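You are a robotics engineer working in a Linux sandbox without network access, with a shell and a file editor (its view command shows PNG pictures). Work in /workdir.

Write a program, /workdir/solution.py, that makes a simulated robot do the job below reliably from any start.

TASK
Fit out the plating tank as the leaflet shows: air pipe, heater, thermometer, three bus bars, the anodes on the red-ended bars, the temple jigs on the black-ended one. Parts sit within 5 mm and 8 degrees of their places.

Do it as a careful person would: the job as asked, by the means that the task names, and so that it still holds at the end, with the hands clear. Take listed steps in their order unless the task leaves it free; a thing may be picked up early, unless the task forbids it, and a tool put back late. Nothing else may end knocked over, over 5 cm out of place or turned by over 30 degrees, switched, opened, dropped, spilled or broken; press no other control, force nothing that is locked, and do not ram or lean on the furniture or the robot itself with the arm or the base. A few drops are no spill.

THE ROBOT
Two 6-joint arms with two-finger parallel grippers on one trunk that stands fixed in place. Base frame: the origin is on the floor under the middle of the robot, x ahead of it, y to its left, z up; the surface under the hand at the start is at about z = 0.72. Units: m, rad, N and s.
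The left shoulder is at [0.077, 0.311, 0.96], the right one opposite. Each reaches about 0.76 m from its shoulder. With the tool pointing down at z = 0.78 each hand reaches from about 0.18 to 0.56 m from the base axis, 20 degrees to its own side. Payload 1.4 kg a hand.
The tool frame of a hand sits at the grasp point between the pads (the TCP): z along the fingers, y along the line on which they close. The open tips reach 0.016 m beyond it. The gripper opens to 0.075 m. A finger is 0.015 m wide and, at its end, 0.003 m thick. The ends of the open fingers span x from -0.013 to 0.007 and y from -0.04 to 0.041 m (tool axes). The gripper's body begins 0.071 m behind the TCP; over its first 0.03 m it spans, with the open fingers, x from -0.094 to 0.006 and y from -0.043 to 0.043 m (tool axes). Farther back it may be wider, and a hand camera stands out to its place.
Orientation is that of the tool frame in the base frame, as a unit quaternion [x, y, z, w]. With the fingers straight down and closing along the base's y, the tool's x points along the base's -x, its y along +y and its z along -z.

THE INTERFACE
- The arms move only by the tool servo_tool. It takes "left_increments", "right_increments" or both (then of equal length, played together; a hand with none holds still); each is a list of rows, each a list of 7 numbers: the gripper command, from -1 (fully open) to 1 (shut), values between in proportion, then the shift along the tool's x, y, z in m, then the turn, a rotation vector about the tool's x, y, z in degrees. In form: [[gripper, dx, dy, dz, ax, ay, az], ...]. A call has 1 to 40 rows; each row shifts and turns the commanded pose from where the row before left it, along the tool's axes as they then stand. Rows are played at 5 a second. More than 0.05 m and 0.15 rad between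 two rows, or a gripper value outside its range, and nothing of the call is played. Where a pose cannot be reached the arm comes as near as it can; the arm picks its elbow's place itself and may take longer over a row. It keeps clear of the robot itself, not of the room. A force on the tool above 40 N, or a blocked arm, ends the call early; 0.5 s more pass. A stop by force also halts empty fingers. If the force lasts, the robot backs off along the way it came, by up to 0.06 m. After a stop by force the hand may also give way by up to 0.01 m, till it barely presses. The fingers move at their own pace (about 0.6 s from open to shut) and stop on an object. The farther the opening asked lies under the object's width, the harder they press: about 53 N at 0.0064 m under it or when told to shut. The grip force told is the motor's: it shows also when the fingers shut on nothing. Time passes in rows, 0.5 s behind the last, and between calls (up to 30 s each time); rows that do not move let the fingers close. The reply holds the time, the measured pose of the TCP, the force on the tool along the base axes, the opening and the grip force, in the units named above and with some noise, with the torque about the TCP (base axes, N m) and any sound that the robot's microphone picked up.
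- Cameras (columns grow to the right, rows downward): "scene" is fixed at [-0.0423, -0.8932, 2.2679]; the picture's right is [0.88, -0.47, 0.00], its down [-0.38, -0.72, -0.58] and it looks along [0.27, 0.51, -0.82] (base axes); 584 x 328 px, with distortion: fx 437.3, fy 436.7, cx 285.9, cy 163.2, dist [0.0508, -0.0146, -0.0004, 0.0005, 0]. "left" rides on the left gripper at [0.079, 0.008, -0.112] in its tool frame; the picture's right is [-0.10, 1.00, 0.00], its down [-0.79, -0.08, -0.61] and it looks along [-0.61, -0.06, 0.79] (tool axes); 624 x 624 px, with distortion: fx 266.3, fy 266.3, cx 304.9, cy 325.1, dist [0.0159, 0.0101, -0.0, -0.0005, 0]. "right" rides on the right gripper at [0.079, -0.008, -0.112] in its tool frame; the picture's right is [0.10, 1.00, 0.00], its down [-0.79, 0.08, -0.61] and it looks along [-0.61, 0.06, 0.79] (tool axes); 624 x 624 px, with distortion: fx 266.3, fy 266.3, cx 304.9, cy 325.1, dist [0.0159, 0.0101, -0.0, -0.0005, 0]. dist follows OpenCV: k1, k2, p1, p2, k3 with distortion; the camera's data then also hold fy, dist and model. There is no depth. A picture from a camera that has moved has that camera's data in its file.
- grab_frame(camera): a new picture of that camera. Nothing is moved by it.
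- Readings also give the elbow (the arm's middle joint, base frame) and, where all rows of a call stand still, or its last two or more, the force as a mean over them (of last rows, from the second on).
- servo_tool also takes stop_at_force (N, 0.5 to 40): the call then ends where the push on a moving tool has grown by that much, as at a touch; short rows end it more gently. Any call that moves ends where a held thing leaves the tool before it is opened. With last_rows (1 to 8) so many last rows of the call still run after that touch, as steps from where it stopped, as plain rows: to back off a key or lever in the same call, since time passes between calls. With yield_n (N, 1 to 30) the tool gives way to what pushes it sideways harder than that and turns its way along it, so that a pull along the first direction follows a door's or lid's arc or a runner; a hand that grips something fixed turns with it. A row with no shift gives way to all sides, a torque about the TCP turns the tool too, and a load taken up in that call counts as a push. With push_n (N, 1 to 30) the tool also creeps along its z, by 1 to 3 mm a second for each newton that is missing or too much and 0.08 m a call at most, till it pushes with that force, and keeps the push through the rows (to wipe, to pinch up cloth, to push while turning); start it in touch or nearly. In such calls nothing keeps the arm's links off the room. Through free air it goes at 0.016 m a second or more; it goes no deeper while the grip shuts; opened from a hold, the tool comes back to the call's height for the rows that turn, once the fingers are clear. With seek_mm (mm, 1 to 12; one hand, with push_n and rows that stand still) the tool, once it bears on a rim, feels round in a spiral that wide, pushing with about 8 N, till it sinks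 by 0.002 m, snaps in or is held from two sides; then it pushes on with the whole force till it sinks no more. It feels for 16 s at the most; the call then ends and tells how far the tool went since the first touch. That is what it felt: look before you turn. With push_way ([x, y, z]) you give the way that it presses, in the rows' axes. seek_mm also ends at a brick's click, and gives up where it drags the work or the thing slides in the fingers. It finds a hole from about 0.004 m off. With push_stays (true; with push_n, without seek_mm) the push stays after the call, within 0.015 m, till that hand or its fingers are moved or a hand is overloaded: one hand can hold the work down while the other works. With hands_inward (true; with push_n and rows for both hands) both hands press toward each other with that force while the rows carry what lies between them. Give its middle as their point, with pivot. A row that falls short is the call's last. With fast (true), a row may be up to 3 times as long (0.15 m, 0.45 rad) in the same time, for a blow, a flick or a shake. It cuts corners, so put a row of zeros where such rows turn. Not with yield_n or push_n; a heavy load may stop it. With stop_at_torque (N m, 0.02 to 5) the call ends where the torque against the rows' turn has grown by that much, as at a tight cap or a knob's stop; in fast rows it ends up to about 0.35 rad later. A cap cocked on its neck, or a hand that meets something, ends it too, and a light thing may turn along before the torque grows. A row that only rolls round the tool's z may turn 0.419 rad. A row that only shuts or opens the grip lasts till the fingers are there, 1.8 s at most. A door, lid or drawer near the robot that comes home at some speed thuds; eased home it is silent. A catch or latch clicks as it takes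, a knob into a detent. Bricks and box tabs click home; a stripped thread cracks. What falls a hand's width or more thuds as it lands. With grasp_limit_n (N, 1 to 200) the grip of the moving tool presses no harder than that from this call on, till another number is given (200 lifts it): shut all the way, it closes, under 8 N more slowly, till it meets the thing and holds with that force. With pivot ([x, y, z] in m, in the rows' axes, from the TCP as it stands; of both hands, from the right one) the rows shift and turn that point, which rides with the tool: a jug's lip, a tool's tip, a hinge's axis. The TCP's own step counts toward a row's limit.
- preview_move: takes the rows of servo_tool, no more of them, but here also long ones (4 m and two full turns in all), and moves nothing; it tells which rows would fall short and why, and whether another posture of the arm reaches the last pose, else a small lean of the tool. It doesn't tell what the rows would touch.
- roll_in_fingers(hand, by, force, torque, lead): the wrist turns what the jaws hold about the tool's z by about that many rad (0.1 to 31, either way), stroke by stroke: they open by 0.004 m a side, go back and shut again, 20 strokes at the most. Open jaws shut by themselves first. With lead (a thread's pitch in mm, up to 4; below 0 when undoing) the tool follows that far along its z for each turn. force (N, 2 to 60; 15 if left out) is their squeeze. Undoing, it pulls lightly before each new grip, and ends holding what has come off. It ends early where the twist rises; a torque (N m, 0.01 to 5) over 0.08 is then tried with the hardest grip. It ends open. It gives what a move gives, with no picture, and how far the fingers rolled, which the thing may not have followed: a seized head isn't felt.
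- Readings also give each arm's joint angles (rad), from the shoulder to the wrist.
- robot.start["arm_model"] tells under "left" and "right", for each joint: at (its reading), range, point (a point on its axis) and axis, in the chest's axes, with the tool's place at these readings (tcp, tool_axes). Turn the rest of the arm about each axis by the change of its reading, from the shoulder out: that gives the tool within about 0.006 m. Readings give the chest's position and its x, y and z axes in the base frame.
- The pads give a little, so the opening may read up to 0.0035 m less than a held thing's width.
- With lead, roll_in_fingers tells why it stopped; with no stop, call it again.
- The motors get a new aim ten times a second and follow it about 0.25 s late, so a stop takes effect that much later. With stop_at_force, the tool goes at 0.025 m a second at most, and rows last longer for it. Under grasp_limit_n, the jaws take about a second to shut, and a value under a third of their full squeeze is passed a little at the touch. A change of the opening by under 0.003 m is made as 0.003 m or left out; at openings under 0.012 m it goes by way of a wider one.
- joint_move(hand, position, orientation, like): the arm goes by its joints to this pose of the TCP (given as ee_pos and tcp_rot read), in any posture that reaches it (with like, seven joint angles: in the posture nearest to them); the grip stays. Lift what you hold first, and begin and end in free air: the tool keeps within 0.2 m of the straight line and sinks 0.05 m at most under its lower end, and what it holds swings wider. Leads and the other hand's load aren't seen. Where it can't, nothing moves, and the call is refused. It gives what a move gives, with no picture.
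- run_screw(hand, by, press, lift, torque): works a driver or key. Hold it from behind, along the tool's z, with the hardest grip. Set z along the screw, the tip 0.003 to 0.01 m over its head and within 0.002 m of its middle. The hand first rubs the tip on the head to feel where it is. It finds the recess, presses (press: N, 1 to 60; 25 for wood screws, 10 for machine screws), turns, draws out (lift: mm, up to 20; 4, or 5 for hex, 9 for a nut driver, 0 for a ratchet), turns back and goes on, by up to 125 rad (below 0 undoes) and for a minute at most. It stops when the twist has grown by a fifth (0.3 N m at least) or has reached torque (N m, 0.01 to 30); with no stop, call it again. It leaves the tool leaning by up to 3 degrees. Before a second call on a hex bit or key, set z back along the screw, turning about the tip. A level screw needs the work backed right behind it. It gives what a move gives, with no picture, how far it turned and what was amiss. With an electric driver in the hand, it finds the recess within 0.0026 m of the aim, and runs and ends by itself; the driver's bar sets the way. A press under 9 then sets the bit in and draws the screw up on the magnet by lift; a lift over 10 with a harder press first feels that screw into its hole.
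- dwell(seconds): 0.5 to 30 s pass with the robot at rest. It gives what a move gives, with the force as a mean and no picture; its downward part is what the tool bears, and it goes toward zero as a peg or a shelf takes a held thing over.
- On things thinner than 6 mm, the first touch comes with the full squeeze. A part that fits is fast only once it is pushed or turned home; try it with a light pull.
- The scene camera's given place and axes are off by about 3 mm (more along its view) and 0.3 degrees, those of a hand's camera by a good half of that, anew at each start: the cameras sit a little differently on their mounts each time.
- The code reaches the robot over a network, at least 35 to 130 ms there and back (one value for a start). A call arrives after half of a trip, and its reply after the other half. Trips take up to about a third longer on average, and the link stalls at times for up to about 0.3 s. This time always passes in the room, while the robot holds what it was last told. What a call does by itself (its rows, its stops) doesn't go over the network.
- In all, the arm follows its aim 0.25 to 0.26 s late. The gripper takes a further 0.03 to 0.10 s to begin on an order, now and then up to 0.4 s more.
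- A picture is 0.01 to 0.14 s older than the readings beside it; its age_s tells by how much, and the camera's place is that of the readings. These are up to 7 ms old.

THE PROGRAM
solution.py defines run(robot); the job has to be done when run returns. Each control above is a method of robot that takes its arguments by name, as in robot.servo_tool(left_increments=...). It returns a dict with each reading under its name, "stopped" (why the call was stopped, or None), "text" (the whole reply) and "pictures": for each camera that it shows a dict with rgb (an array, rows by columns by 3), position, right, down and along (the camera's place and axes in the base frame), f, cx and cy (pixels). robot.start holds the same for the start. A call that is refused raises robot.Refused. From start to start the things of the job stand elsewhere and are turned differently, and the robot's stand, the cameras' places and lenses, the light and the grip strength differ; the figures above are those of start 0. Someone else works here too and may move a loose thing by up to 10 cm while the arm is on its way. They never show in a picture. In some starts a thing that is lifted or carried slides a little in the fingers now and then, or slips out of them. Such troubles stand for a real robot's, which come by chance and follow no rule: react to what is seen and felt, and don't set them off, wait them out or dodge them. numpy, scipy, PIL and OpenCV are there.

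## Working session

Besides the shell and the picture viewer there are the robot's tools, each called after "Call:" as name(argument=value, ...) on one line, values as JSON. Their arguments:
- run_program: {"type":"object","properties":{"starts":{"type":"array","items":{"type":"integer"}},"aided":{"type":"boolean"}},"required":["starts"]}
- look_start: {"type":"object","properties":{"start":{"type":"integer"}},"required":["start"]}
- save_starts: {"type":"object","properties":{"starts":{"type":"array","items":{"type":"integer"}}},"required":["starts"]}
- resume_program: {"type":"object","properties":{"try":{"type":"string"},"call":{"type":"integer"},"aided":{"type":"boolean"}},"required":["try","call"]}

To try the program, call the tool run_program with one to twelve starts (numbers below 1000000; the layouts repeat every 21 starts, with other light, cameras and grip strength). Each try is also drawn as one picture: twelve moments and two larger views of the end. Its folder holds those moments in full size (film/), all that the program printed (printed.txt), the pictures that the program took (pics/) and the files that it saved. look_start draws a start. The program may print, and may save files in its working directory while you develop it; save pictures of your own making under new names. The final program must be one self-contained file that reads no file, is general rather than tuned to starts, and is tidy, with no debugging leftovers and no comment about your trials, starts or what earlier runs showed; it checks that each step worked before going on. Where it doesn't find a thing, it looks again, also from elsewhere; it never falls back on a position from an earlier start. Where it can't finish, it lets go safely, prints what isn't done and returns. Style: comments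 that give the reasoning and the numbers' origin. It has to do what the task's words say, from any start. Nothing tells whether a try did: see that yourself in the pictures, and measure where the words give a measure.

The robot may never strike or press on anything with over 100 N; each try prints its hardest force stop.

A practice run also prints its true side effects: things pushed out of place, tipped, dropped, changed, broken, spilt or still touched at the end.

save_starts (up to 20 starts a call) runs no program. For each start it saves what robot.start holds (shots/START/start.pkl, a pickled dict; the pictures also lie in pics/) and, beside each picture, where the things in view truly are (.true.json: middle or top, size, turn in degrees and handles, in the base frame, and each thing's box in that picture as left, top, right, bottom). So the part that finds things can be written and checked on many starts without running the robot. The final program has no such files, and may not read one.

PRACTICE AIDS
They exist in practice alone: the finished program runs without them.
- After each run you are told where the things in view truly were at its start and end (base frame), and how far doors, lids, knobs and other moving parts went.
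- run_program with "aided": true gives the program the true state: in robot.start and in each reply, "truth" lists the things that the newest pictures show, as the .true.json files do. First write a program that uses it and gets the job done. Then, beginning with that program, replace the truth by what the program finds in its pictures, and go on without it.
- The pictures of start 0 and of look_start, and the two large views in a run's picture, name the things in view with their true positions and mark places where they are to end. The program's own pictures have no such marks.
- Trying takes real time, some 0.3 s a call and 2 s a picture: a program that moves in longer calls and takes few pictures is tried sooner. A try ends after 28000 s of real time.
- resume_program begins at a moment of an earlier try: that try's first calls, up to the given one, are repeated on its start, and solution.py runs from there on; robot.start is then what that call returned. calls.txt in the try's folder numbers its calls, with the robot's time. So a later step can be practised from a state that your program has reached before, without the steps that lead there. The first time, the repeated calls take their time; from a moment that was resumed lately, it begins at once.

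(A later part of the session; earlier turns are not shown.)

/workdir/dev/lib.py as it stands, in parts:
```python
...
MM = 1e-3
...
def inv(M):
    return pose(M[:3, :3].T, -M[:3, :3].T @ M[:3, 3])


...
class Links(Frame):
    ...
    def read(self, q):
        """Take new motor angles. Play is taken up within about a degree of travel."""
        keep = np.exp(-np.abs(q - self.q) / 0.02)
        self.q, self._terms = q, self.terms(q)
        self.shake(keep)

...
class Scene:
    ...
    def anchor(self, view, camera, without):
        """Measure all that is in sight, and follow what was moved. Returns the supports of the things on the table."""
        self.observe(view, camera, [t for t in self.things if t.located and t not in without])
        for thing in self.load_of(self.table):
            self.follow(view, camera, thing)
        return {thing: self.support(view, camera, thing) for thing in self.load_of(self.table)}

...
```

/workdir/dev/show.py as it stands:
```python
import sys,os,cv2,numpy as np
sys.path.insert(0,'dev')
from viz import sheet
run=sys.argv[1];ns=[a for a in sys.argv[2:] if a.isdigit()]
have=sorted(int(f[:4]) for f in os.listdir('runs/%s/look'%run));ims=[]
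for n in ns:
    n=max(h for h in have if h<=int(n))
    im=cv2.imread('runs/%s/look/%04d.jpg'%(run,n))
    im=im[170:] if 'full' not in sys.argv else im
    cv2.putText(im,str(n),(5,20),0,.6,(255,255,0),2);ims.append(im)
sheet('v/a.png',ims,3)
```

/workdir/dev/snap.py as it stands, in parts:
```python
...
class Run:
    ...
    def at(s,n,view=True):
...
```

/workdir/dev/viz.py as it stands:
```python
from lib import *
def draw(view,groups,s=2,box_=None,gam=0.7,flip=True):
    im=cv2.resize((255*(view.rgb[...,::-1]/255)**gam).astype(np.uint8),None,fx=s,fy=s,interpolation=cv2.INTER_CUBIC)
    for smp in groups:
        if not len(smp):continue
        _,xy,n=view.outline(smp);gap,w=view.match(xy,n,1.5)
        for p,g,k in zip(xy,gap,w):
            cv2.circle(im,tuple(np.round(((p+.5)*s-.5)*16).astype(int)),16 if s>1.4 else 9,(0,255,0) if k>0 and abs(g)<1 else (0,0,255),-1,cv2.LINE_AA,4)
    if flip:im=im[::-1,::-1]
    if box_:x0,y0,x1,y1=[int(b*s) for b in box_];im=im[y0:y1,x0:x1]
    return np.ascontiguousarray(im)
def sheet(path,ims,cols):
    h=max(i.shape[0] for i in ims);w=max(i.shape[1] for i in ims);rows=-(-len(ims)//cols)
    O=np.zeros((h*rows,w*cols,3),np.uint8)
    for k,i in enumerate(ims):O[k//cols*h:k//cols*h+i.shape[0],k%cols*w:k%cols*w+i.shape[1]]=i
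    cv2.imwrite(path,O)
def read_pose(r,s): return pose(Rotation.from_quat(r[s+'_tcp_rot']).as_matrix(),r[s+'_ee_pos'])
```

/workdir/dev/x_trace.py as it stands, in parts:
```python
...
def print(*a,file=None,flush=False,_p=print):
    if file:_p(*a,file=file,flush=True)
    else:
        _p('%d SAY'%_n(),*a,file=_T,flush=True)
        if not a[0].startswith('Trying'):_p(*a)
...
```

```bash
cd /workdir && sed -n 110,304p src/60_scene.py; cat src/65_hunt.py
```

```text
    def take(self, arm, part, plan):
        """The closing pads square a part up and centre it. That also tells where the camera sits on the hand."""
        fixture, part.value = part.parent, part.value @ turn("x", plan.skew)
        part.hand_to(arm.hand)
        part.loosen(slack(0.5, 3, 0.5, 1.5, 1, 1.5), inv(part.value))
        across, point = part.value[1, :3], plan.grip[:3, 3]
        J = np.r_[across, np.cross(point, across)][None] @ part.relative_to(arm.hand)
        self.belief.update(J, self.belief.spread(J), -apply(part.value, point)[1:2], (0.3 * MM) ** 2)
        arm.held, arm.first_hold = part, part.value
        self.jostle(fixture)

    def leave(self, arm, seat):
        self.jostle(seat.fixture)
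        arm.held.rest_in(seat)
        arm.held = None
        arm.links.shake(size=2)

    # -- measuring

    def edges(self, view, camera, things):
        """For each of these things, the edge samples that the camera should see."""
        view.pose = camera.pose
        shapes, arms = {t: (t.shape, t.pose) for t in self.things if t.located}, [arm.shapes() for arm in self.arms]
        return {t: view.visible([(t.shape, t.pose)], sum(arms, [shapes[o] for o in shapes if o is not t]))
                for t in things}

    def hits(self, view, camera, things):
        return view.hits(np.vstack([np.zeros((0, 7)), *self.edges(view, camera, things).values()]))

    def support(self, view, camera, thing):
        """The share of its own and its load's edges that the picture shows; 1 if too few are in sight to tell."""
        hits = self.hits(view, camera, [thing] + self.load_of(thing))
        return hits.mean() if len(hits) > 3 * FEWEST_SAMPLES else 1.0

    def agreement(self, view, camera):
        """How many more edge samples of the whole scene the picture shows than chance would.

        Taken over everything, a thing gains nothing by borrowing the edges of what it hides."""
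        return (self.hits(view, camera, [t for t in self.things if t.located]) - 0.35).sum()

    def spread(self, camera, things):
        """How the things' poses against the camera hang on the belief's errors, and their covariance.

        The added slack stands for the errors of the models themselves."""
        J = np.vstack([t.relative_to(camera) for t in things])
        return J, self.belief.spread(J) + np.diag(np.tile(slack(0.15, 0.15, 0.15, 0.07, 0.07, 0.07), len(things)) ** 2)

    def in_sight(self, view, camera, things):
        """Those of the things that show, the best seen first; their samples; their poses."""
        groups = self.edges(view, camera, things)
        things = sorted((t for t in things if len(groups[t]) >= FEWEST_SAMPLES), key=lambda t: -len(groups[t]))
        return things, [groups[t] for t in things], np.array([t.pose for t in things])

    def observe(self, view, camera, things, within=np.inf):
        """Fit the things to a picture, all at once, and correct the belief by those that fit."""
        things, groups, frames = self.in_sight(view, camera, things)
        if not things:
            return
        # First guesses move them all as one, since it is the camera that is least sure.
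        before, (J, spread) = self.belief.save(), self.spread(camera, things)
        fits = [view.fit(groups, frames, spread, spread[:, :6] @ np.linalg.solve(spread[:6, :6], guess), scale)
                for guess, scale in view.fine_guesses(np.vstack(groups), frames[0], spread[:6, :6], within)]
        x, _, groups = max(fits, key=lambda fit: view.hits(np.vstack(fit[2])).mean()
                           - 0.003 * fit[0] @ np.linalg.solve(spread, fit[0]))
        # From there other edges may be in sight, so the fit that counts starts afresh.
        # It is repeated without any thing that then proves doubtful.
        trusted = [t for t, samples in zip(things, groups) if view.hits(samples).mean() > SEEN - 0.1]
        while trusted:
            rows = np.repeat([t in trusted for t in things], 6)
            self.belief.update(J[rows], spread[rows][:, rows], x[rows], spread[rows][:, rows])
            shown, groups, frames = self.in_sight(view, camera, trusted)
            if shown:
                J_there, spread_there = self.spread(camera, shown)
                more, narrowed, groups = view.fit(groups, frames, spread_there, np.zeros(len(J_there)), 1)
                shown = [t for t, samples in zip(shown, groups) if view.hits(samples).mean() > SEEN]
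            if len(shown) == len(trusted):
                self.belief.update(J_there, spread_there, more, narrowed)
                return
            self.belief.restore(before)
            trusted = shown

    def observe_loose(self, view, camera, part, likely, unlikely):
        """Measure a part that has most likely kept its place. False if it should show and does not.

        likely and unlikely are (change to the belief, share of the part's edges that it has to
        win): a freer fit always wins some from grain and model errors. The unlikely change
        is tried only if the part's fit is poor without it."""
        def outcome(change, share):
            self.belief.restore(before)
            change()
            self.observe(view, camera, [part])
            merit = self.agreement(view, camera) - share * (count + 100)
            return merit, self.hits(view, camera, [part]), self.belief.save()

        before, count = self.belief.save(), len(self.hits(view, camera, [part]))
        if count < 2 * FEWEST_SAMPLES:  # it is behind something
            return True
        best = max((outcome(*option) for option in [(lambda: None, 0), *likely]), key=lambda result: result[0])
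        if best[1].sum() < SURE * len(best[1]):
            best = max(best, outcome(*unlikely), key=lambda result: result[0])
        self.belief.restore(best[2])
        return best[1].sum() > (SEEN - 0.1) * len(best[1])

    def observe_resting(self, view, camera, part):
        """Distant pictures may have led the fit astray, so it is also tried afresh from the seat."""
        return self.observe_loose(view, camera, part, [(lambda: part.rest_in(part.seat), 0.02)],
                                  (lambda: part.loosen(ASTRAY), 0.1))

    def observe_held(self, view, arm):
        """A part that slips sinks between the pads; one that touches something swings about them."""
        part, tool = arm.held, inv(arm.held.value)
        likely = [(lambda: part.loosen(slack(0.5, 0.5, 9, 1, 1, 0.3), pose(p=tool[:3, 3])), 0.07),
                  (lambda: part.loosen(slack(0.7, 0.1, 0.7, 0.3, 4, 0.3), tool), 0.06)]
        return self.observe_loose(view, arm.camera, part, likely,
                                  (lambda: part.loosen(slack(7, 0.2, 7, 1, 8, 1), tool), 0.13))

    def tell_bars_apart(self, view, camera):
        """The bar with the least red end caps is the black one."""
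        caps = np.array([(s * x, 0, 9.4) for s in (-1, 1) for x in range(140, 157, 4)]) * MM
        blinds = self.shapes(self.bars) + [s for arm in self.arms for s in arm.shapes()]
        view.pose = camera.pose
        colours = [view.colours(apply(bar.pose, caps), blinds) for bar in self.bars]
        if min(map(len, colours)) >= 4:
            redness = [np.median(c[:, 0] / c.sum(1)) for c in colours]
            if sorted(redness)[1] > min(redness) + 0.1:
                for bar, value in zip(self.bars, redness):
                    bar.shape = BLACK_BAR if value == min(redness) else RED_BAR

    def anchor(self, view, camera, without):
        """Measure all that is in sight, and follow what was moved. Returns the supports of the things on the table."""
        self.observe(view, camera, [t for t in self.things if t.located and t not in without])
        for thing in self.load_of(self.table):
            self.follow(view, camera, thing)
        return {thing: self.support(view, camera, thing) for thing in self.load_of(self.table)}

    # -- finding

    def follow(self, view, camera, thing):
        """Take a clearly better fit nearby or up to 10 cm away, if there is one.

        A thing that is far off or half hidden can win up to 50 samples by chance, so it takes more."""
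        around = [thing.pose @ shift(x, y) for x in (-80, 0, 80) for y in (-80, 0, 80)]
        for seeds, cell in (([thing.pose], slack(12, 12, 0.1, 0.1, 0.1, 4)), (around, slack(24, 24, 0.1, 0.1, 0.1, 12))):
            if self.support(view, camera, thing) < SURE + 0.06:
                self.search(view, camera, thing, seeds, cell, 60)

    def search(self, view, camera, thing, seeds, cell, gain):
        """Look for a thing standing on the table, in cells of this spread round the seed poses.

        A pose is taken if half of the thing's edges show there and the scene's agreement grows by gain."""
        before, was_lost, group = self.belief.save(), thing.lost, [thing] + self.load_of(thing)
        best = self.agreement(view, camera) + gain, before
        view.pose = camera.pose
        others = self.shapes(group)
        blinds = others + [s for arm in self.arms for s in arm.shapes()]
        layout = [(t.shape, inv(thing.pose) @ t.pose) for t in group]
        candidates = []
        for seed in seeds:
            if not view.inside(view.project(apply(seed, thing.shape.corners))).any():
                continue
            samples = view.visible([(shape, seed @ M) for shape, M in layout], blinds)
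            if len(samples) > 3 * FEWEST_SAMPLES:
                guesses = view.guesses(samples, seed, np.diag(cell ** 2), 2 if len(seeds) > 1 else 5, 1500)
                candidates += [(score * len(samples) ** 0.25, seed @ screw(x)) for score, x, _ in guesses]
        tried = []
        for _, M in sorted(candidates, key=lambda candidate: -candidate[0]):
            if len(tried) == 6 or any(distance(M, other) < 8 * MM and angle_between(M, other) < 6 for other in tried):
                continue
            if clearance([(thing.shape, M)], others) < -8 * MM:
                continue
            tried.append(M)
            thing.assume(self.table, on_table(*M[:2, 3], yaw_of(M)), ANYWHERE)
            thing.lost = False
            self.observe(view, camera, group, within=5)
            # A few edges that peep out from behind something else prove little.
            hits = self.hits(view, camera, group)
            alone = len(view.visible([(t.shape, t.pose) for t in group]))
            if hits.sum() > 0.5 * max(len(hits), 0.6 * alone, 4 * FEWEST_SAMPLES):
                best = max(best, (self.agreement(view, camera), self.belief.save()), key=lambda result: result[0])
            self.belief.restore(before)
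        self.belief.restore(best[1])
        thing.lost = was_lost and best[1] is before
        if best[1] is not before and isinstance(thing, Part):
            thing.seat = thing.home = Seat(self.table, 0, 0, 0, thing.value)

    def search_table(self, view, camera, thing):
        """Anywhere within reach, turned up to 50 degrees either way from facing the robot."""
        seeds = [on_table(x, y, yaw) for x in (0.36, 0.48, 0.6) for y in np.arange(-0.54, 0.45, 0.12)
                 for yaw in (-123, -90, -57)]
        view.pose = camera.pose
        seeds = [M for M in seeds if view.inside(view.project(apply(M, [thing.shape.centre])))[0]]
        self.search(view, camera, thing, seeds, slack(36, 36, 0.1, 0.1, 0.1, 10), 0)
        if thing.located:
            self.search(view, camera, thing, [thing.pose], slack(12, 12, 0.1, 0.1, 0.1, 4), 10)
# ------------------------------------------------------ finding a fallen part

class Hunt:
    """Looks for a part in any attitude, in several pictures of the spot where it was lost.

    Only edges that no known thing accounts for are counted. Poses are kept in the frame of
    the nearest fixture, since that is what each camera has just been measured against."""

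    LEVELS = 2, 13, 122  # mm: the table; floors and base plates; rims, rails and bars

    def __init__(self, scene, part, seats):
        self.scene, self.part, self.shape, self.seats, self.views = scene, part, part.shape, seats, []
        self.spot = apply(part.pose, part.shape.centre)
        self.fixture = min(scene.fixtures, key=lambda f: f.shape.depth(apply(inv(f.pose), [self.spot]))[0])
        self.last = inv(self.fixture.pose) @ part.pose
        self.random = np.random.default_rng(0)

    def local(self, shapes):
        return [(shape, inv(self.fixture.pose) @ M) for shape, M in shapes]

    def add(self, view, camera):
        scene = self.scene
        view.pose = inv(self.fixture.pose) @ camera.pose
        things, arms = self.local(scene.shapes()), self.local(sum((arm.shapes() for arm in scene.arms), []))
        view.forget(view.visible(things + arms))
        self.views.append((view, things + arms))

    def seeds(self):
        """Attitudes at each level. Whatever topples does so about its long axis x, and only then turns far."""
        for roll, yaw, level in itertools.product(range(-105, 106, 15), range(-180, 180, 15), self.LEVELS):
            if abs(roll) >= 60 or abs(yaw) <= 45:
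                M = turn("z", yaw_of(self.last) + yaw) @ turn("x", roll)
                middle = apply(self.last, self.shape.centre) - apply(M, self.shape.centre)
                yield pose(p=(*middle[:2], level * MM - apply(M, self.shape.corners)[:, 2].min())) @ M

    def shown(self, M, blinds=True):
        """For each picture, the part's edge samples in it. Edges that fall together count once."""
        for view, others in self.views:
            samples = view.visible([(self.shape, M)], others if blinds else ())
            cells = np.round(view.outline(samples)[1] / 2.5) @ [1, 1000]
            yield view, samples[np.sort(np.unique(cells, return_index=True)[1])]

    def best_of(self, M, poses, blur, blinds=True):
        """Of these poses near M, the one whose edges the pictures show best, with its score."""
        total = np.zeros(len(poses))
        for view, samples in self.shown(M, blinds):
            if len(samples):
                local = moved(samples[::len(samples) // 60 + 1], inv(M))
                total += len(samples) * view.scores(local, poses, view.response(blur))
        return total.max(), poses[total.argmax()]

    def hits(self, M):
        return np.concatenate([view.hits(samples) for view, samples in self.shown(M)])

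    def likeliest(self, radius):
        """The best pose: from a coarse grid first, then from ever finer random tries round the best ones."""
        line = np.arange(-radius, radius, 7 * MM)
        shifts = np.array([pose(p=(x, y, 0)) for x in line for y in line if np.hypot(x, y) < radius])
        seated = [inv(self.fixture.pose) @ seat.pose @ turn("x", self.part.kind.hang) for seat in self.seats]
        best = [self.best_of(M, shifts @ M, 4, False) for M in self.seeds()]
        middle, things = pose(p=self.shape.centre), self.local(self.scene.shapes() + [(FURNITURE, np.eye(4))])
        best += [(np.inf, self.best_of(M, shifts @ M, 3)[1]) for M in seated]
        for keep, size in ((80, 4), (40, 3), (20, 2), (12, 2), (8, 1.3), (5, 0.8), (5, 0.5)):
            spread = size * MM * np.r_[1, 1, 1, np.ones(3) / self.shape.size]
            tries = middle @ screw(spread * self.random.normal(size=(800, 6))) @ inv(middle)
            resting = (M for _, M in sorted(best, key=lambda b: -b[0])  # on something, and not in it
                       if abs(clearance([(self.shape, M)], things)) < (3 + 2 * size) * MM)
            best = [self.best_of(M, M @ tries, max(size, 1)) for M in [*itertools.islice(resting, keep), *seated]]
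        return max((M for _, M in best), key=lambda M: (self.hits(M) - 0.4).sum())

    def search(self, radius, needed):
        """Whether that share of the part's edges was found that near the spot. If so, the belief is told."""
        part, M = self.part, self.likeliest(radius)
        hits = self.hits(M)
        if hits.sum() < needed * max(len(hits), 4 * FEWEST_SAMPLES):
            return False
        part.assume(self.fixture, M, slack(1.5, 1.5, 1.5, 2, 2, 2))
        part.seat, part.lost = min(self.seats, key=lambda seat: distance(seat.pose, part.pose)), False
        if not part.astray:
            part.hand_to(part.seat.fixture)
        return True
```

```bash
cd /workdir && cat dev/x_drop2.py dev/x_early.py dev/x_run.py dev/x_trace.py; sed -n 1,95p src/50_belief.py; grep -h "PUT bus" runs/02[6-9]_*/trace.txt | awk '{print $NF}' | sort -n | uniq -c | tr '\n' ';'
```

```text
import sys
class _D:at=None;count=collections.Counter();rng=None;mode=None;arm=None;info=None;known=[]
def _take(sc,r,arm,part,plan):
    _D.at=None
    if part.name in _D.mode and _D.count[part]<_D.mode[part.name]:
        lo,hi={'air pipe':(5,50),'heater':(16,50),'thermometer':(16,50),'bus bar':(5,42),'anode':(8,56),'jig':(8,60)}[part.name]
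        _D.at=_D.clock+_D.rng.uniform(lo,hi);_D.arm=arm
_wrap(Scene,'take',_take)
def _leave(sc,*a):_D.at=None
_wrap(Scene,'leave',before=_leave)
_get=Recorder.__getattr__
def _getattr(s,name):
    f=_get(s,name)
    def call(**k):
        arm=_D.arm
        if name=='servo_tool' and _D.at and arm.held and arm.grip==1 and arm.side+'_increments' in k:
            rows=[list(r) for r in k[arm.side+'_increments']];i=max(0,int((_D.at-_D.clock)/0.2))
            if i<len(rows)+3 and len(rows)<36:
                i=min(i,len(rows)-1);p=arm.held
                while len(rows)<i+5:rows.append([1.,0,0,0,0,0,0])
                for r in rows[i:i+2]:r[0]=1-(p.kind.width+7)/37.5
                k=dict(k);k[arm.side+'_increments']=rows;_D.at=None;_D.count[p]+=1
                ref=_S.seat if _S.seat and (len(rows)<7 or i>len(rows)/2) else p.seat
                _D.info=(p,'%s n%d row %d/%d %s%s'%(p.name,s.n,i,len(rows),'to' if ref is _S.seat else 'from',_f((inv(ref.pose)@p.pose)[:3,3]/MM,0)),ref.pose)
                _log('%d DROP %s'%(s.n,_D.info[1]))
        r=f(**k);_D.clock=r.get('clock',getattr(_D,'clock',0))
        return r
    return call
Recorder.__getattr__=_getattr
_find=Job.find_part
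def _seen(s,r,*a):_D.seen=getattr(_D,'seen',[])+list(s.left.robot.last.get('truth',[]))
_wrap(Job,'look',_seen)
def _fp(s,step):
    _D.seen=[];_log('%d HUNT %d'%(_n(),s.belief.frames.index(step.part)))
    try:_find(s,step)
    finally:
        if _D.info and _D.info[0] is step.part:
            p,txt,ref=_D.info;_D.info=None
            T=_D.seen+s.left.robot.grab_frame(camera='scene').get('truth',[])
            known=[apply(t.pose,t.shape.centre) for t in s.scene.things if t.located and t.name==p.name and t is not p]+_D.known
            T=[t for t in T if p.name in t['name'] and 'stand' not in t['name'] and 'holder' not in t['name'] and all(np.linalg.norm(k-t['centre'])>.008 for k in known)]
            c=apply(ref,p.shape.centre);t=min(T,key=lambda t:np.linalg.norm(c-t['centre'])) if T else None
            if t and p.lost:_D.known=_D.known+[np.array(t['centre'])]
            _log('%d FELL'%_n(),txt,'->',t and _f(ref[:3,:3].T@(t['centre']-c)/MM,0)+' yaw %d tilt %d z %.3f'%(t['yaw']-yaw_of(ref),t['tilt'],t['centre'][2]),
                 'LOST' if p.lost else 'found err '+(_f((t['centre']-apply(p.pose,p.shape.centre))/MM,0) if t else '?')+' tilt %.0f'%np.degrees(np.arccos(p.pose[2,2].clip(-1,1))))
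Job.find_part=_fp
_install=Job.install
def _inst(s,step):
    if getattr(step.part,'gone',False):return
    try:_install(s,step)
    except Stuck as e:
        _log('%d GONE %s: %s'%(_n(),step.name,e));step.part.gone=True
        if s.busy.held:s.let_go(s.busy)
        step.part.lost=step.part.lost or not 'over' in str(e)
        if step.part.name=='bus bar' and 'anode' in _D.mode:raise
Job.install=_inst
def _fit(s):
    st=s.left.robot.start;seed=int(abs(st['right_ee_pos'][0])*1e5)+int(st['pictures']['left']['f']*100)
    _D.rng=np.random.default_rng(seed);_D.mode=_MODE
    s.survey();steps=s.steps()
    for step in steps[:_LAST]:s.install(step)
Job.fit_out=_fit
_MODE={'air pipe':2,'heater':2,'thermometer':2,'bus bar':2};_LAST=6
_run=run
def _score(robot):
    T=robot.grab_frame(camera='scene').get('truth')
    if not T:return
    j=_S.job;tank=[t for t in T if t['name']=='plating tank'][0]
    M=on_table(*tank['centre'][:2],yaw_of(j.scene.tank.pose));out=[];worst=0
    for st in j.steps():
        p=st.part;L=st.seat.local
        if isinstance(st.seat,BarSeat):L=shift(st.seat.u,round(L[1,3]/.048)*48,125.7)
        c=apply(L@turn('x',p.kind.hang),p.shape.centre-[0,0,.003*(p.name in('heater','thermometer'))])
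        C=[t for t in T if p.name in t['name'] and 'holder' not in t['name'] and 'stand' not in t['name']]
        if not C:out.append(st.name+' ?');continue
        t=min(C,key=lambda t:np.linalg.norm(apply(inv(M),t['centre'])-c));e=(apply(inv(M),t['centre'])-c)/MM
        dy=(t['yaw']-tank['yaw']+90)%180-90;worst=max(worst,np.linalg.norm(e))
        out.append('%s%s y%d t%d'%(st.name,_f(e),dy,t['tilt']))
    _log('SCORE',' | '.join(out))
    S0={t['name']:t for t in robot.start.get('truth',[])}
    mv=['%s %.0f/%d'%(t['name'][:5],1e3*np.linalg.norm(np.subtract(t['centre'],S0[t['name']]['centre'])),t['yaw']-S0[t['name']]['yaw']) for t in T if t['name'] in S0 and t['name'] in('plating tank','anode stand','jig stand','heater holder','bar rest')]
    print('worst %.1f mm; moved '%worst+', '.join(mv)+'; calls %d'%_n())
def run(robot):
    try:
        R=Recorder(robot);_run(R);_log('END');_score(R)
    except (Exception,SystemExit):print('CRASH '+_tb.format_exc()[-500:])
import os as _os
_T=open('trace.txt','w')
def _log(*a):print(*a,file=_T,flush=True)
def _f(v,k=1):return '['+' '.join('%.*f'%(k,x) for x in v)+']'
def _d(D):return _f(D[:3,3]/MM)+_f(np.degrees(rotvec(D)))
def _draw(view,groups,s=1):
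    im=cv2.resize((255*(view.rgb[...,::-1]/255)**.7).astype(np.uint8),None,fx=s,fy=s,interpolation=cv2.INTER_CUBIC)
    for smp in groups:
        if not len(smp):continue
        _,xy,n=view.outline(smp);gap,w=view.match(xy,n,1.5)
        for p,g,k in zip(xy,gap,w):
            cv2.circle(im,tuple(np.round(((p+.5)*s-.5)*16).astype(int)),10,(0,255,0) if k>0 and abs(g)<1 else (0,0,255),-1,cv2.LINE_AA,4)
    return np.ascontiguousarray(im[::-1,::-1])
class _S:seat=None;part=None;job=None;sup={}
def _wrap(cls,name,after=None,before=None):
    f=getattr(cls,name)
    def g(s,*a,**k):
        if before:before(s,*a,**k)
        r=f(s,*a,**k)
        if after:after(s,r,*a,**k)
        return r
    setattr(cls,name,g)
def _n():return _S.job.left.robot.n
def _play(s,r,commands,*a,**k):
    L=s.robot.last
    _log('    %d %s play%d at'%(_n(),s.side[0],len(commands)),_f(s.read[:3,3]/MM,0),'miss',_f((s.read[:3,3]-s.aim[:3,3])/MM),_f(np.degrees(rotvec(s.read@inv(s.aim)))),
         'trim',_f(s.trim/MM),'F',_f(L[s.side+'_wrist_force'],0),'w %.1f'%s.opening,L['stopped'] or '',L.get('sound','') or '')
_wrap(Arm,'play',_play)
def _look(s,r,arm,*a):
    _S.arm=arm;_S.t=_n()
    _log('  %d LOOK %s'%(_n(),arm.side[0]),' '.join('%s %.2f'%(t.name[:5],v) for t,v in s.supports.items() if v<1));_pic()
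def _pic():
    s=_S.job;_os.makedirs('look',exist_ok=True)
    cv2.imwrite('look/%04d.jpg'%_n(),_draw(s.view,s.scene.edges(s.view,_S.arm.camera,[t for t in s.scene.things if t.located]).values()))
_wrap(Job,'look',_look)
_SN=open('snap.pkl','wb')
def _snap(a,r):
    j=_S.job;F=j.belief.frames;ix=lambda f:None if f is None else F.index(f)
    _pk.dump(dict(n=_n(),side=a.side,cov=j.belief.cov,frames=[(ix(f.parent),f.value,getattr(f,'lost',None)) for f in F],
        bars=[(b.shape is RED_BAR)+2*(b.shape is BLACK_BAR) for b in j.scene.bars],arms=[(x.links.q,x.opening,ix(x.held)) for x in j.arms]),_SN);_SN.flush()
_wrap(Arm,'picture',_snap)
def print(*a,file=None,flush=False,_p=print):
    if file:_p(*a,file=file,flush=True)
    else:
        _p('%d SAY'%_n(),*a,file=_T,flush=True)
        if not a[0].startswith('Trying'):_p(*a)
def _loose(sc,r,view,camera,p,*a):
    s=_S.job;arm=_S.arm;_pic()
    txt='      = %s %.2f%s'%(p.name,np.r_[sc.hits(view,camera,[p]),0].mean(),'' if r else ' UNSEEN')
    if not _S.seat and not getattr(_S,'plan',None):txt+=' seat'+_d(inv(p.seat.pose)@p.pose)
    if _S.seat:txt+=' seat'+_d(inv(_S.seat.pose)@p.pose)+' sd'+_f(np.sqrt(np.diag(s.belief.spread(p.relative_to(s.scene.tank))))[:3]/MM)
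    if getattr(_S,'plan',None):txt+=' grip'+_d(inv(p.pose)@arm.hand.pose@inv(_S.plan.grip)@pose(p=_S.plan.grip[:3,3])@pose(p=-_S.plan.grip[:3,3]))
    T=[t for t in arm.robot.last.get('truth',[]) if p.name in t['name']]
    if T:
        c=apply(p.pose,p.shape.centre-[0,0,.003*(p.name in('heater','thermometer'))]);t=min(T,key=lambda t:np.linalg.norm(c-t['centre']))
        txt+=' true'+_f((t['centre']-c)/MM)+' tilt %s'%t['tilt']
    _log(txt)
_wrap(Scene,'observe_loose',_loose)
def _pick(s,part,plan):
    _S.plan=plan;_S.seat=None;z=plan.grip[:3,2]
    _log('%d PICK %s %s az %.0f tilt %.0f lean %d'%(_n(),part.name,plan.arm.side,np.degrees(np.arctan2(z[1],z[0])),np.degrees(np.arccos(-z[2])),plan.lean))
_wrap(Job,'close_on',before=_pick)
def _put(s,plan):_S.seat=plan.seat;_log('%d PUT %s %s u %.0f v %.0f lean %d'%(_n(),plan.arm.held.name,getattr(plan.seat.fixture,'name','table'),*(plan.seat.local[:2,3]/MM),plan.lean))
_wrap(Job,'put',before=_put)
def _init(s,r,*a):_S.job=s
_wrap(Job,'__init__',_init)
def _audit(s,*a):_S.seat=_S.plan=None;_log('%d AUDIT'%_n())
_wrap(Job,'audit',before=_audit)
_wrap(Job,'find_part',lambda s,r,st:_log('%d FOUND'%_n(),st.part.name,_d(inv(st.part.seat.pose)@st.part.pose)),lambda s,st:_log('%d FIND'%_n(),st.name))
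_wrap(Job,'find_fixture',before=lambda s,f:_log('%d FIND'%_n(),f.name))
# --------------------------------------------------------------------- belief
#
# The hands lie millimetres and degrees from where the motors say, and the fits are to a
# millimetre. So one Kalman filter holds all that is uncertain: each arm's errors, the
# camera mounts, and the pose of every thing relative to whatever carries it. A picture
# measures a thing relative to a camera and so corrects everything between the two.

class Belief:
    def __init__(self):
        self.cov, self.frames = np.zeros((0, 0)), []

    def enrol(self, frame, sigmas):
        first = len(self.cov)
        self.cov = block_diag(self.cov, np.diag(sigmas ** 2))
        self.frames.append(frame)
        return slice(first, len(self.cov))

    def spread(self, J):
        return J @ self.cov @ J.T

    def update(self, J, spread, change, narrowed):
        """Learn that J @ error, with covariance spread so far, is change with covariance narrowed."""
        gain = np.linalg.solve(spread, J @ self.cov).T
        self.cov = self.cov - gain @ (spread - narrowed) @ gain.T
        self.cov = (self.cov + self.cov.T) / 2
        for frame in self.frames:
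            frame.correct(gain[frame.slot] @ change)

    def fade(self, slot, keep, root):
        """Keep that share of what is known about these errors, and add fresh ones: root's columns."""
        scale = np.ones(len(self.cov))
        scale[slot] = keep
        self.cov = self.cov * scale * scale[:, None]
        self.cov[slot, slot] += root @ root.T

    def save(self):
        return self.cov, [(frame.parent, frame.value) for frame in self.frames]

    def restore(self, saved):
        self.cov = saved[0]
        for frame, (parent, value) in zip(self.frames, saved[1]):
            frame.parent, frame.value = parent, value


class Frame:
    """An uncertain pose (its value) relative to a parent frame, or to the base."""

    located = True

    def __init__(self, belief, parent, value, sigmas):
        self.belief, self.parent, self.value = belief, parent, value
        self.slot = belief.enrol(self, sigmas)

    @property
    def pose(self):
        return self.parent.pose @ self.value if self.parent else self.value

    def jacobian(self):
        """How this frame moves in the base frame with each error that the belief holds."""
        J = self.parent.jacobian() if self.parent else np.zeros((6, len(self.belief.cov)))
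        J[:, self.slot] = adjoint(self.pose)
        return J

    def relative_to(self, other):
        """The same, for its motion against another frame and in its own axes."""
        return adjoint(inv(self.pose)) @ (self.jacobian() - other.jacobian())

    def correct(self, error):
        self.value = self.value @ screw(error)

    def loosen(self, sigmas, axes=np.eye(4)):
        """It may have moved by so much along and about these axes, given in its own frame."""
        self.belief.fade(self.slot, 1, adjoint(axes) * sigmas)

    def assume(self, parent, value, sigmas):
        """Forget all about it and start from a guess."""
        self.parent, self.value = parent, value
        self.belief.fade(self.slot, 0, np.diag(sigmas))

    def hand_to(self, parent):
        """From now on it rides on another frame."""
        change = np.eye(len(self.belief.cov))
        change[self.slot] = self.relative_to(parent)
        self.belief.cov = self.belief.spread(change)
        self.parent, self.value = parent, inv(parent.pose) @ self.pose


class Links(Frame):
    """The tool's pose as the links really stand. Its value is a list of joint errors (rad):
    fixed offsets, give under gravity, and play that changes as each joint moves.

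    The figures are this type of arm's, from hand-camera pictures in many postures."""

    OFFSET = np.array([0.005, 0.006, 0.005, 0.04, 0.02, 0.05])
    GIVE = np.array([0, 1.2, 1.4, 5.3, 14.7, 0]) * 1e-3  # per N m
     31 0;     10 2;     15 4;      8 6;     10 8;      3 10;      3 12;     19 14;      6 16;      8 18;      8 20;      6 22;      6 24;      5 26;      1 28;
```

```bash
cd /workdir && python3 dev/show.py 029_start97 295 385 388 full; ls runs/029_start97/look | tr '\n' ' ' | cut -c400-900
```

```text
5.jpg 0348.jpg 0358.jpg 0363.jpg 0372.jpg 0386.jpg 0389.jpg 0392.jpg 0398.jpg 0401.jpg 0404.jpg 0407.jpg 0410.jpg 0413.jpg 0416.jpg 0420.jpg 0423.jpg 0426.jpg 0429.jpg 0432.jpg 0435.jpg 0438.jpg 0444.jpg 0447.jpg 0450.jpg 0453.jpg 0457.jpg 0460.jpg 0463.jpg 0466.jpg 0472.jpg 0475.jpg 0478.jpg 0481.jpg 0484.jpg 0487.jpg 0490.jpg 0494.jpg 0497.jpg 0500.jpg 0503.jpg 0506.jpg 0509.jpg 0512.jpg 0518.jpg 0521.jpg 0524.jpg 0527.jpg 0530.jpg 0533.jpg 0536.jpg 0540.jpg 0543.jpg 0546.jpg 0549.jpg 0552.jpg 
```

```bash
cd /workdir && python3 dev/show.py 029_start97 295 410 423 full
```

```text
(no output)
```

View /workdir/v/a.png

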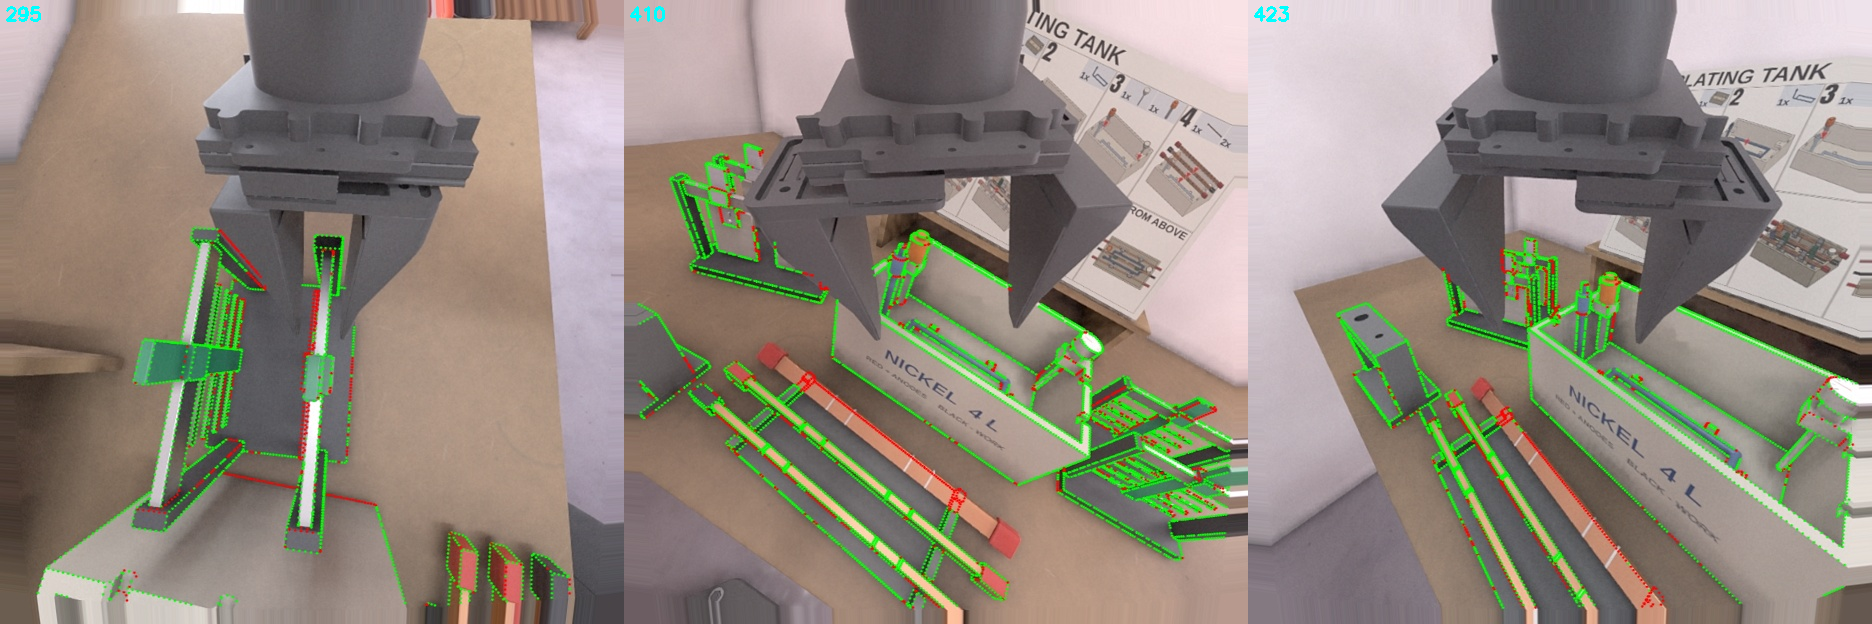

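```bash
cd /workdir && grep -h "PICK jig stand" runs/02[3-9]_*/trace.txt | awk '{print $5,$7,$9}' | sort | uniq -c; cat > dev/t61.py <<'E'
from snap import *
np.set_printoptions(precision=2,suppress=True)
for name,n in [('029_start97',295),('029_start97',324),('028_start87',289)]+[(r,int([l for l in open('/workdir/runs/%s/trace.txt'%r).read().split('PICK jig stand')[1].split('\n') if 'LOOK' in l][2].split()[0])) for r in ('029_start87','029_start91','024_start66','024_start70','024_start76')]:
    R=Run(name)
    j,arm=R.at(n);S=j.scene
    j.look=None
    S.anchor(j.view,arm.camera,(None,))
    H=inv(S.jig_stand.pose)@arm.hand.pose
    print(name,n,H[:3,3]/MM,'z',H[:3,2],'x',H[:3,0],'jig',(inv(S.jig_stand.pose)@S.jigs[0].pose)[:3,3]/MM, 'w',[round(1e3*R.calls[k][2]['right_grip_width'],1) for k in range(n,n+4)])
    if n==295:
        im=j.view.rgb[::-1,::-1,::-1][200:440,230:430];cv2.imwrite('/workdir/v/a.png',cv2.resize(im,None,fx=4,fy=4,interpolation=cv2.INTER_CUBIC))
E
cd dev && OMP_NUM_THREADS=1 python3 t61.py
```

```text
      3 right 0 25
      2 right 180 16
     18 right 180 25
029_start97 295 [ 30.88 -33.75 120.3 ] z [-0.43  0.01 -0.9 ] x [-0.9  -0.    0.43] jig [  0.32 -34.83 118.54] w [22.5, 13.2, 22.2, 22.2]
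029_start97 324 [ 41.78 -33.77 118.68] z [-0.27  0.01 -0.96] x [ 0.96  0.01 -0.27] jig [  0.35 -35.25 118.95] w [22.2, 22.2, 5.8, 5.8]
028_start87 289 [ 39.88 -35.28 115.  ] z [-0.42  0.01 -0.91] x [-0.91  0.    0.42] jig [  0.05 -35.12 117.78] w [21.7, 14.1, 22.0, 22.0]
029_start87 324 [ 42.13 -34.61 119.22] z [-0.43  0.01 -0.9 ] x [ 0.9   0.01 -0.43] jig [  0.08 -35.24 118.2 ] w [21.7, 6.1, 5.7, 5.7]
029_start91 366 [ 41.82 -34.66 119.91] z [-0.42  0.02 -0.91] x [ 0.91  0.01 -0.42] jig [  0.13 -35.28 118.25] w [21.6, 21.6, 5.8, 5.8]
024_start66 261 [ 37.22 -33.53 116.3 ] z [-0.43  0.02 -0.9 ] x [ 0.9   0.01 -0.43] jig [  0.28 -35.02 117.58] w [22.1, 22.1, 22.1, 22.1]
024_start70 317 [ 36.52 -33.99 116.82] z [-0.42  0.02 -0.91] x [ 0.91  0.02 -0.42] jig [  0.09 -35.19 118.51] w [22.2, 22.2, 22.2, 22.2]
024_start76 284 [ 37.02 -35.52 118.36] z [-0.28  0.01 -0.96] x [ 0.96  0.01 -0.28] jig [  0.28 -35.2  118.58] w [22.1, 22.1, 22.1, 22.1][ WARN:0@0.950] global loadsave.cpp:1063 imwrite_ Unsupported depth image for selected encoder is fallbacked to CV_8U.
```

View /workdir/v/a.png

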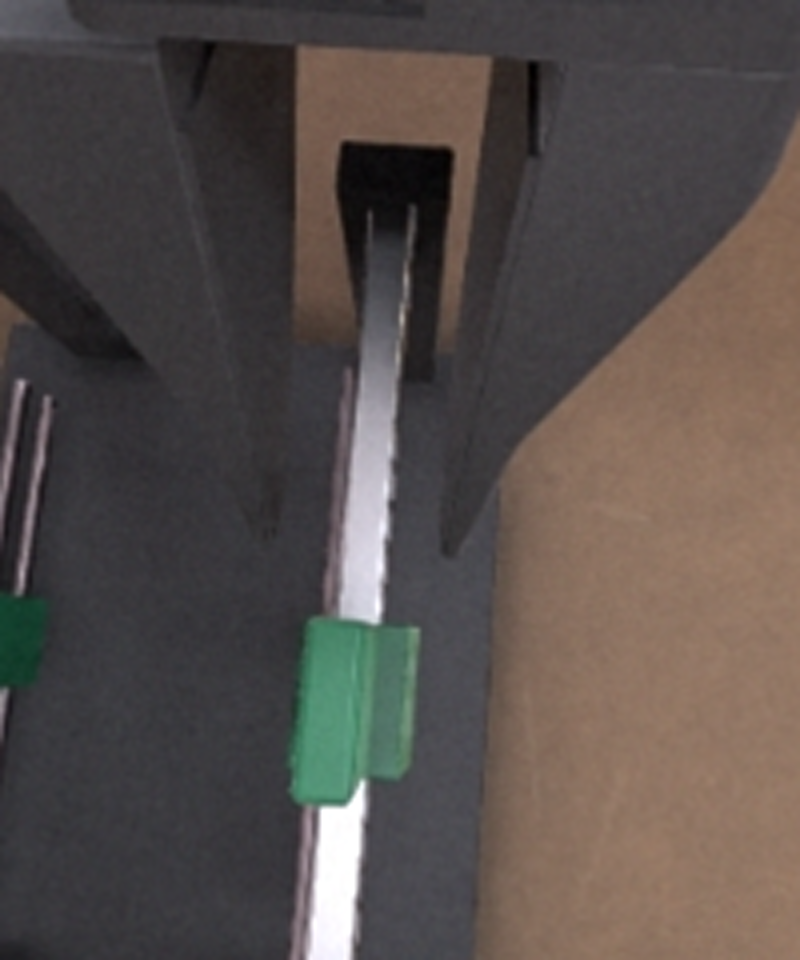

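```bash
cd /workdir && rm -rf dev/src_v6 && cp -r src dev/src_v6 && grep -n "opening\|\.width\|skew" src/*.py | grep -v "^src/55_arm\|^src/20_" | cut -c1-170; sed -n 95,171p src/50_belief.py; cat src/40_linkage.py
```

```text
src/25_kinds.py:12:    Where room is short, the pads may tip it toward the robot by one of the skews as they close."""
src/25_kinds.py:14:    def __init__(self, point, width, azimuths, way_out, way_in, tips, play, hang=0, leans=(0,), pivots=(), skews=(0,)):
src/25_kinds.py:15:        self.point, self.width, self.opening = np.array(point) * MM, width, width + 16
src/25_kinds.py:17:        self.play, self.hang, self.leans, self.pivots, self.skews = play, hang, leans, pivots, skews
src/25_kinds.py:67:                    skews=(0, 6, 12)),
src/30_vision.py:16:        self.height, self.width = rgb.shape[:2]
src/30_vision.py:21:                                             None, K, (self.width, self.height), cv2.CV_32FC1)
src/30_vision.py:24:        self.usable = (mx > 3) & (my > 3) & (mx < self.width - 4) & (my < self.height - 4)
src/30_vision.py:44:        x, y = np.meshgrid(np.arange(self.width, dtype=np.float32), np.arange(self.height, dtype=np.float32))
src/30_vision.py:81:                free = np.ones((self.height, self.width), np.uint8)
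src/30_vision.py:97:        within = (x >= 0) & (y >= 0) & (x < self.width) & (y < self.height)
src/30_vision.py:213:            x, y = (np.rint(a[:, :n].clip(0, size - 1)).astype(int) for a, size in ((x, self.width), (y, self.height)))
src/60_scene.py:113:        fixture, part.value = part.parent, part.value @ turn("x", plan.skew)
src/70_planner.py:3:# Which arm takes a part by which grip to which seat. For skew and lean, see Kind.
src/70_planner.py:4:Plan = collections.namedtuple("Plan", "cost arm grip skew lean seat")
src/70_planner.py:37:    def way_out(self, part, source, skew=0):
src/70_planner.py:41:        kind, start = part.kind, source.pose @ turn("x", skew)
src/70_planner.py:49:        arms, grips, skews = self.scene.arms, kind.grips, kind.skews
src/70_planner.py:51:            arms, grips, skews = [arm for arm in arms if arm.held is part], inv(part.value)[None], (0,)
src/70_planner.py:55:            grips, skews = kind.odd_grips, (0,)
src/70_planner.py:56:        ways = {skew: self.way_out(part, source, skew)[0] if source else [] for skew in skews}
src/70_planner.py:60:        for arm, skew, lean in itertools.product(arms, skews, kind.leans):
src/70_planner.py:61:            tools = np.array(ways[skew] + poses_in(seat, kind, lean))[:, None] @ grips
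src/70_planner.py:65:            costs = oddness + wrist_yaw / 30 + (skew + lean) / 5 + ((0.035 - margin).clip(0) / 0.012) ** 2
src/70_planner.py:66:            options += [(Plan(costs[i], arm, grips[i], skew, lean, seat), i, tools[-1, i])
src/70_planner.py:72:            return min(3 * clearance(hand_shapes(tool, kind.opening)[1:], obstacles, 4 * MM),
src/70_planner.py:76:        def gap_at_source(i, skew):
src/70_planner.py:79:                least = least > 0 and min(least, gap(raised(ways[skew][0] @ grips[i], height)))
src/70_planner.py:85:            least = gap_at_source(i, plan.skew) > 0 and min(gap_at_source(i, plan.skew), gap(seated))
src/70_planner.py:100:            return clearance(hand_shapes(tool, arm.opening) + [(CAMERA, tool)] + load, obstacles, 25 * MM)
src/80_job.py:97:        if arm.opening < 2:
src/80_job.py:128:        if arm.held and arm.opening < 2:  # shut fingers: the part has fallen out
src/80_job.py:143:            return raised(part.pose @ turn("x", plan.skew) @ plan.grip, height)
src/80_job.py:145:        arm.grip = 1 - kind.opening / 37.5
src/80_job.py:157:        if not kind.width - 3.5 < arm.opening < kind.width + 1.5:
src/80_job.py:158:            arm.open_to(kind.opening)
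src/80_job.py:169:        if not all(arm.creep(*leg, tips, step) for *leg, step in zip(way, way[1:], steps)) and arm.opening > 2:
src/80_job.py:205:                if arm.opening > 2 and tool[2, 3] > arm.hand.pose[2, 3] + 2 * MM:
src/80_job.py:212:        arm.open_to(part.kind.opening)
src/80_job.py:232:                    arm.open_to(stand.kind.opening)
src/80_job.py:348:            arm.open_to(part.kind.opening)
    GIVE = np.array([0, 1.2, 1.4, 5.3, 14.7, 0]) * 1e-3  # per N m
    GIVE_SPREAD = np.array([0.01, 0.3, 0.4, 1, 2.5, 4]) * 1e-3
    PLAY = np.array([0.003, 0.0022, 0.0015, 0.0025, 0.0025, 0.002])
    NOSE_UP = 0.95  # degrees: the readings allow for the mean sag

    def __init__(self, belief, linkage):
        shoulder = Frame(belief, None, pose(p=linkage.base) @ turn("y", -self.NOSE_UP), slack(1, 1, 1, 0.17, 0.17, 0.05))
        super().__init__(belief, shoulder, np.r_[np.zeros(6), self.GIVE, np.zeros(6)],
                         np.r_[self.OFFSET, self.GIVE_SPREAD, self.PLAY])
        self.linkage, self.q = linkage, linkage.at_start
        self._terms, self._cached = self.terms(self.q), (None, None, None)
        # The readings are true in position, despite the offsets, with the tool pointing
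        # down in the middle of its range.
        self.lever = linkage.jacobian(linkage.angles(hand_at((440, linkage.base[1] / MM, 850), 0, 0)))[:3]

    def terms(self, q):
        # Rough masses (kg) at elbow, wrist and gripper: their scale is part of the give.
        tool, points, axes = self.linkage.chain(q)
        torque = np.zeros(6)
        for place, mass, joints in ((points[2], 1.0, 2), (points[3], 0.6, 3), (points[4], 0.6, 4),
                                    (apply(tool, (-0.044, 0, -0.09)), 0.7, 6)):
            torque[:joints] += (np.cross(place - points, (0, 0, -9.8 * mass)) * axes).sum(1)[:joints]
        return np.hstack([np.eye(6), np.diag(torque), np.eye(6)])

    def read(self, q):
        """Take new motor angles. Play is taken up within about a degree of travel."""
        keep = np.exp(-np.abs(q - self.q) / 0.02)
        self.q, self._terms = q, self.terms(q)
        self.shake(keep)

    def shake(self, keep=0.0, size=1.0):
        self.value = np.r_[self.value[:12], keep * self.value[12:]]
        self.belief.fade(slice(self.slot.stop - 6, self.slot.stop), keep,
                         np.diag(size * self.PLAY * np.sqrt(1 - keep ** 2)))

    @property
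    def root(self):
        """Takes the linkage's own base frame to the true one."""
        return self.parent.pose @ pose(p=-self.linkage.base - self.lever @ self.value[:6])

    def chain(self):
        """The tool's true pose, and a point on each joint's axis with its direction."""
        if self._cached[0] is not self.value or self._cached[1] is not self.q:
            root, (tool, points, axes) = self.root, self.linkage.chain(self.q + self._terms @ self.value)
            self._cached = self.value, self.q, (root @ tool, apply(root, points), axes @ root[:3, :3].T)
        return self._cached[2]

    @property
    def pose(self):
        return self.chain()[0]

    def jacobian(self):
        _, points, axes = self.chain()
        J = self.parent.jacobian()
        J[:, self.slot] = np.c_[np.cross(points, axes), axes].T @ self._terms
        J[:3, self.slot.start:self.slot.start + 6] -= self.lever
        return J

    def correct(self, error):
        self.value = self.value + error

    def motors_for(self, tool):
        """The motor angles that put the links at this pose."""
        q = self.linkage.angles(inv(self.root) @ tool)
        return q - self.terms(q - self._terms @ self.value) @ self.value

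    def margin(self, tools):
        """How far the poses are inside the arm's range. A degree at a joint counts as 3 mm."""
        q, spare = self.linkage.solve(inv(self.root) @ tools)
        q = q - self.value[:6]
        room = np.minimum(q - self.linkage.limits[0], self.linkage.limits[1] - q).min(-1)
        return np.minimum(spare, 3 * MM * np.degrees(room))

    def nearest(self, q):
        """The nearest link angles that are 2 degrees inside the range, with the elbow still bent."""
        q = q + max(0, np.radians(12) - q[2]) * np.array([0, -0.5, 1, -0.5, 0, 0])  # this keeps the hand's place
        return q.clip(*self.linkage.limits + self.value[:6] + np.radians([[2], [-2]]))
# ----------------------------------------------------------------- kinematics

def tool_pose(reading, side):
    return pose(Rotation.from_quat(reading[side + "_tcp_rot"]).as_matrix(), reading[side + "_ee_pos"])


class Linkage:
    """One arm in closed form. Its angles are azimuth, three pitches (down is positive),
    wrist yaw and roll; all are zero with the arm stretched out straight ahead."""

    AXES = "zyyyzx"
    JOINTS = [0, 1, 3, 4, 5, 6]  # the third of the seven listed joints is rigid
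    TOOL_AXES = np.array([[0, 0, 1.0], [0, 1, 0], [-1, 0, 0]])

    def __init__(self, start, side):
        model = {key: np.array(value) for key, value in start["arm_model"][side].items()}
        chest = np.array(start["chest position"])
        point, axis = model["point"][self.JOINTS] + chest, unit(model["axis"][self.JOINTS])
        tool = pose(Rotation.from_matrix(model["tool_axes"].T).as_matrix(), model["tcp"] + chest)
        wrist = point[5] + axis[5] * ((point[4] - point[5]) @ axis[5])
        self.base = np.r_[point[0, :2], point[1, 2]]
        self.lengths = np.linalg.norm(np.diff([self.base, *point[1:4], wrist], axis=0), axis=1)
        self.wrist = apply(inv(tool), wrist)
        self.at_start = self.angles(tool)
        self.signs = np.sign((self.chain(self.at_start)[2] * axis).sum(1))
        self.zero = model["at"][self.JOINTS] - self.signs * self.at_start
        self.limits = np.sort((model["range"][self.JOINTS].T - self.zero) * self.signs, axis=0)

    def chain(self, q):
        """The tool's pose, and a point on each joint's axis with its direction."""
        R, p, points, axes = np.eye(3), self.base, [], []
        for angle, name, length in zip(q, self.AXES, [*self.lengths, 0, 0]):
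            k = "xyz".index(name)
            points.append(p)
            axes.append(R[:, k])
            R = R @ rot(np.eye(3)[k] * angle)
            p = p + length * R[:, 0]
        R = R @ self.TOOL_AXES
        return pose(R, p - R @ self.wrist), np.array(points), np.array(axes)

    def tool(self, q):
        return self.chain(q)[0]

    def jacobian(self, q):
        """Shift and turn of the tool, in base axes, for each joint."""
        tool, points, axes = self.chain(q)
        return np.vstack([np.cross(axes, tool[:3, 3] - points).T, axes.T])

    def solve(self, tools):
        """Elbow-up angles for one pose or many, and the length left before the arm is straight."""
        offset, upper, fore, link = self.lengths
        R = tools[..., :3, :3]
        x, y, z = np.moveaxis(tools[..., :3, 3] + R @ self.wrist - self.base, -1, 0)
        azimuth = np.arctan2(y, x)
        c, s = np.cos(azimuth), np.sin(azimuth)
        along = R[..., 2]
        out, across = along[..., 0] * c + along[..., 1] * s, along[..., 1] * c - along[..., 0] * s
        pitch, yaw = np.arctan2(-along[..., 2], out), np.arcsin(across.clip(-1, 1))
        yaw_axis = np.stack([np.sin(pitch) * c, np.sin(pitch) * s, np.cos(pitch)], -1)
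        roll = np.arctan2((R[..., 1] * yaw_axis).sum(-1), -(R[..., 0] * yaw_axis).sum(-1))
        r, z = np.hypot(x, y) - offset - link * np.cos(pitch), z + link * np.sin(pitch)
        span = np.hypot(r, z)
        elbow = np.arccos(((span ** 2 - upper ** 2 - fore ** 2) / (2 * upper * fore)).clip(-1, 1))
        shoulder = -np.arctan2(z, r) - np.arctan2(fore * np.sin(elbow), upper + fore * np.cos(elbow))
        return np.stack([azimuth, shoulder, elbow, pitch - shoulder - elbow, yaw, roll], -1), upper + fore - span

    def angles(self, tools):
        return self.solve(tools)[0]

    def readings(self, q):
        """The seven joint readings that belong to these angles."""
        return np.insert(self.zero + self.signs * q, 2, 0.0)
```

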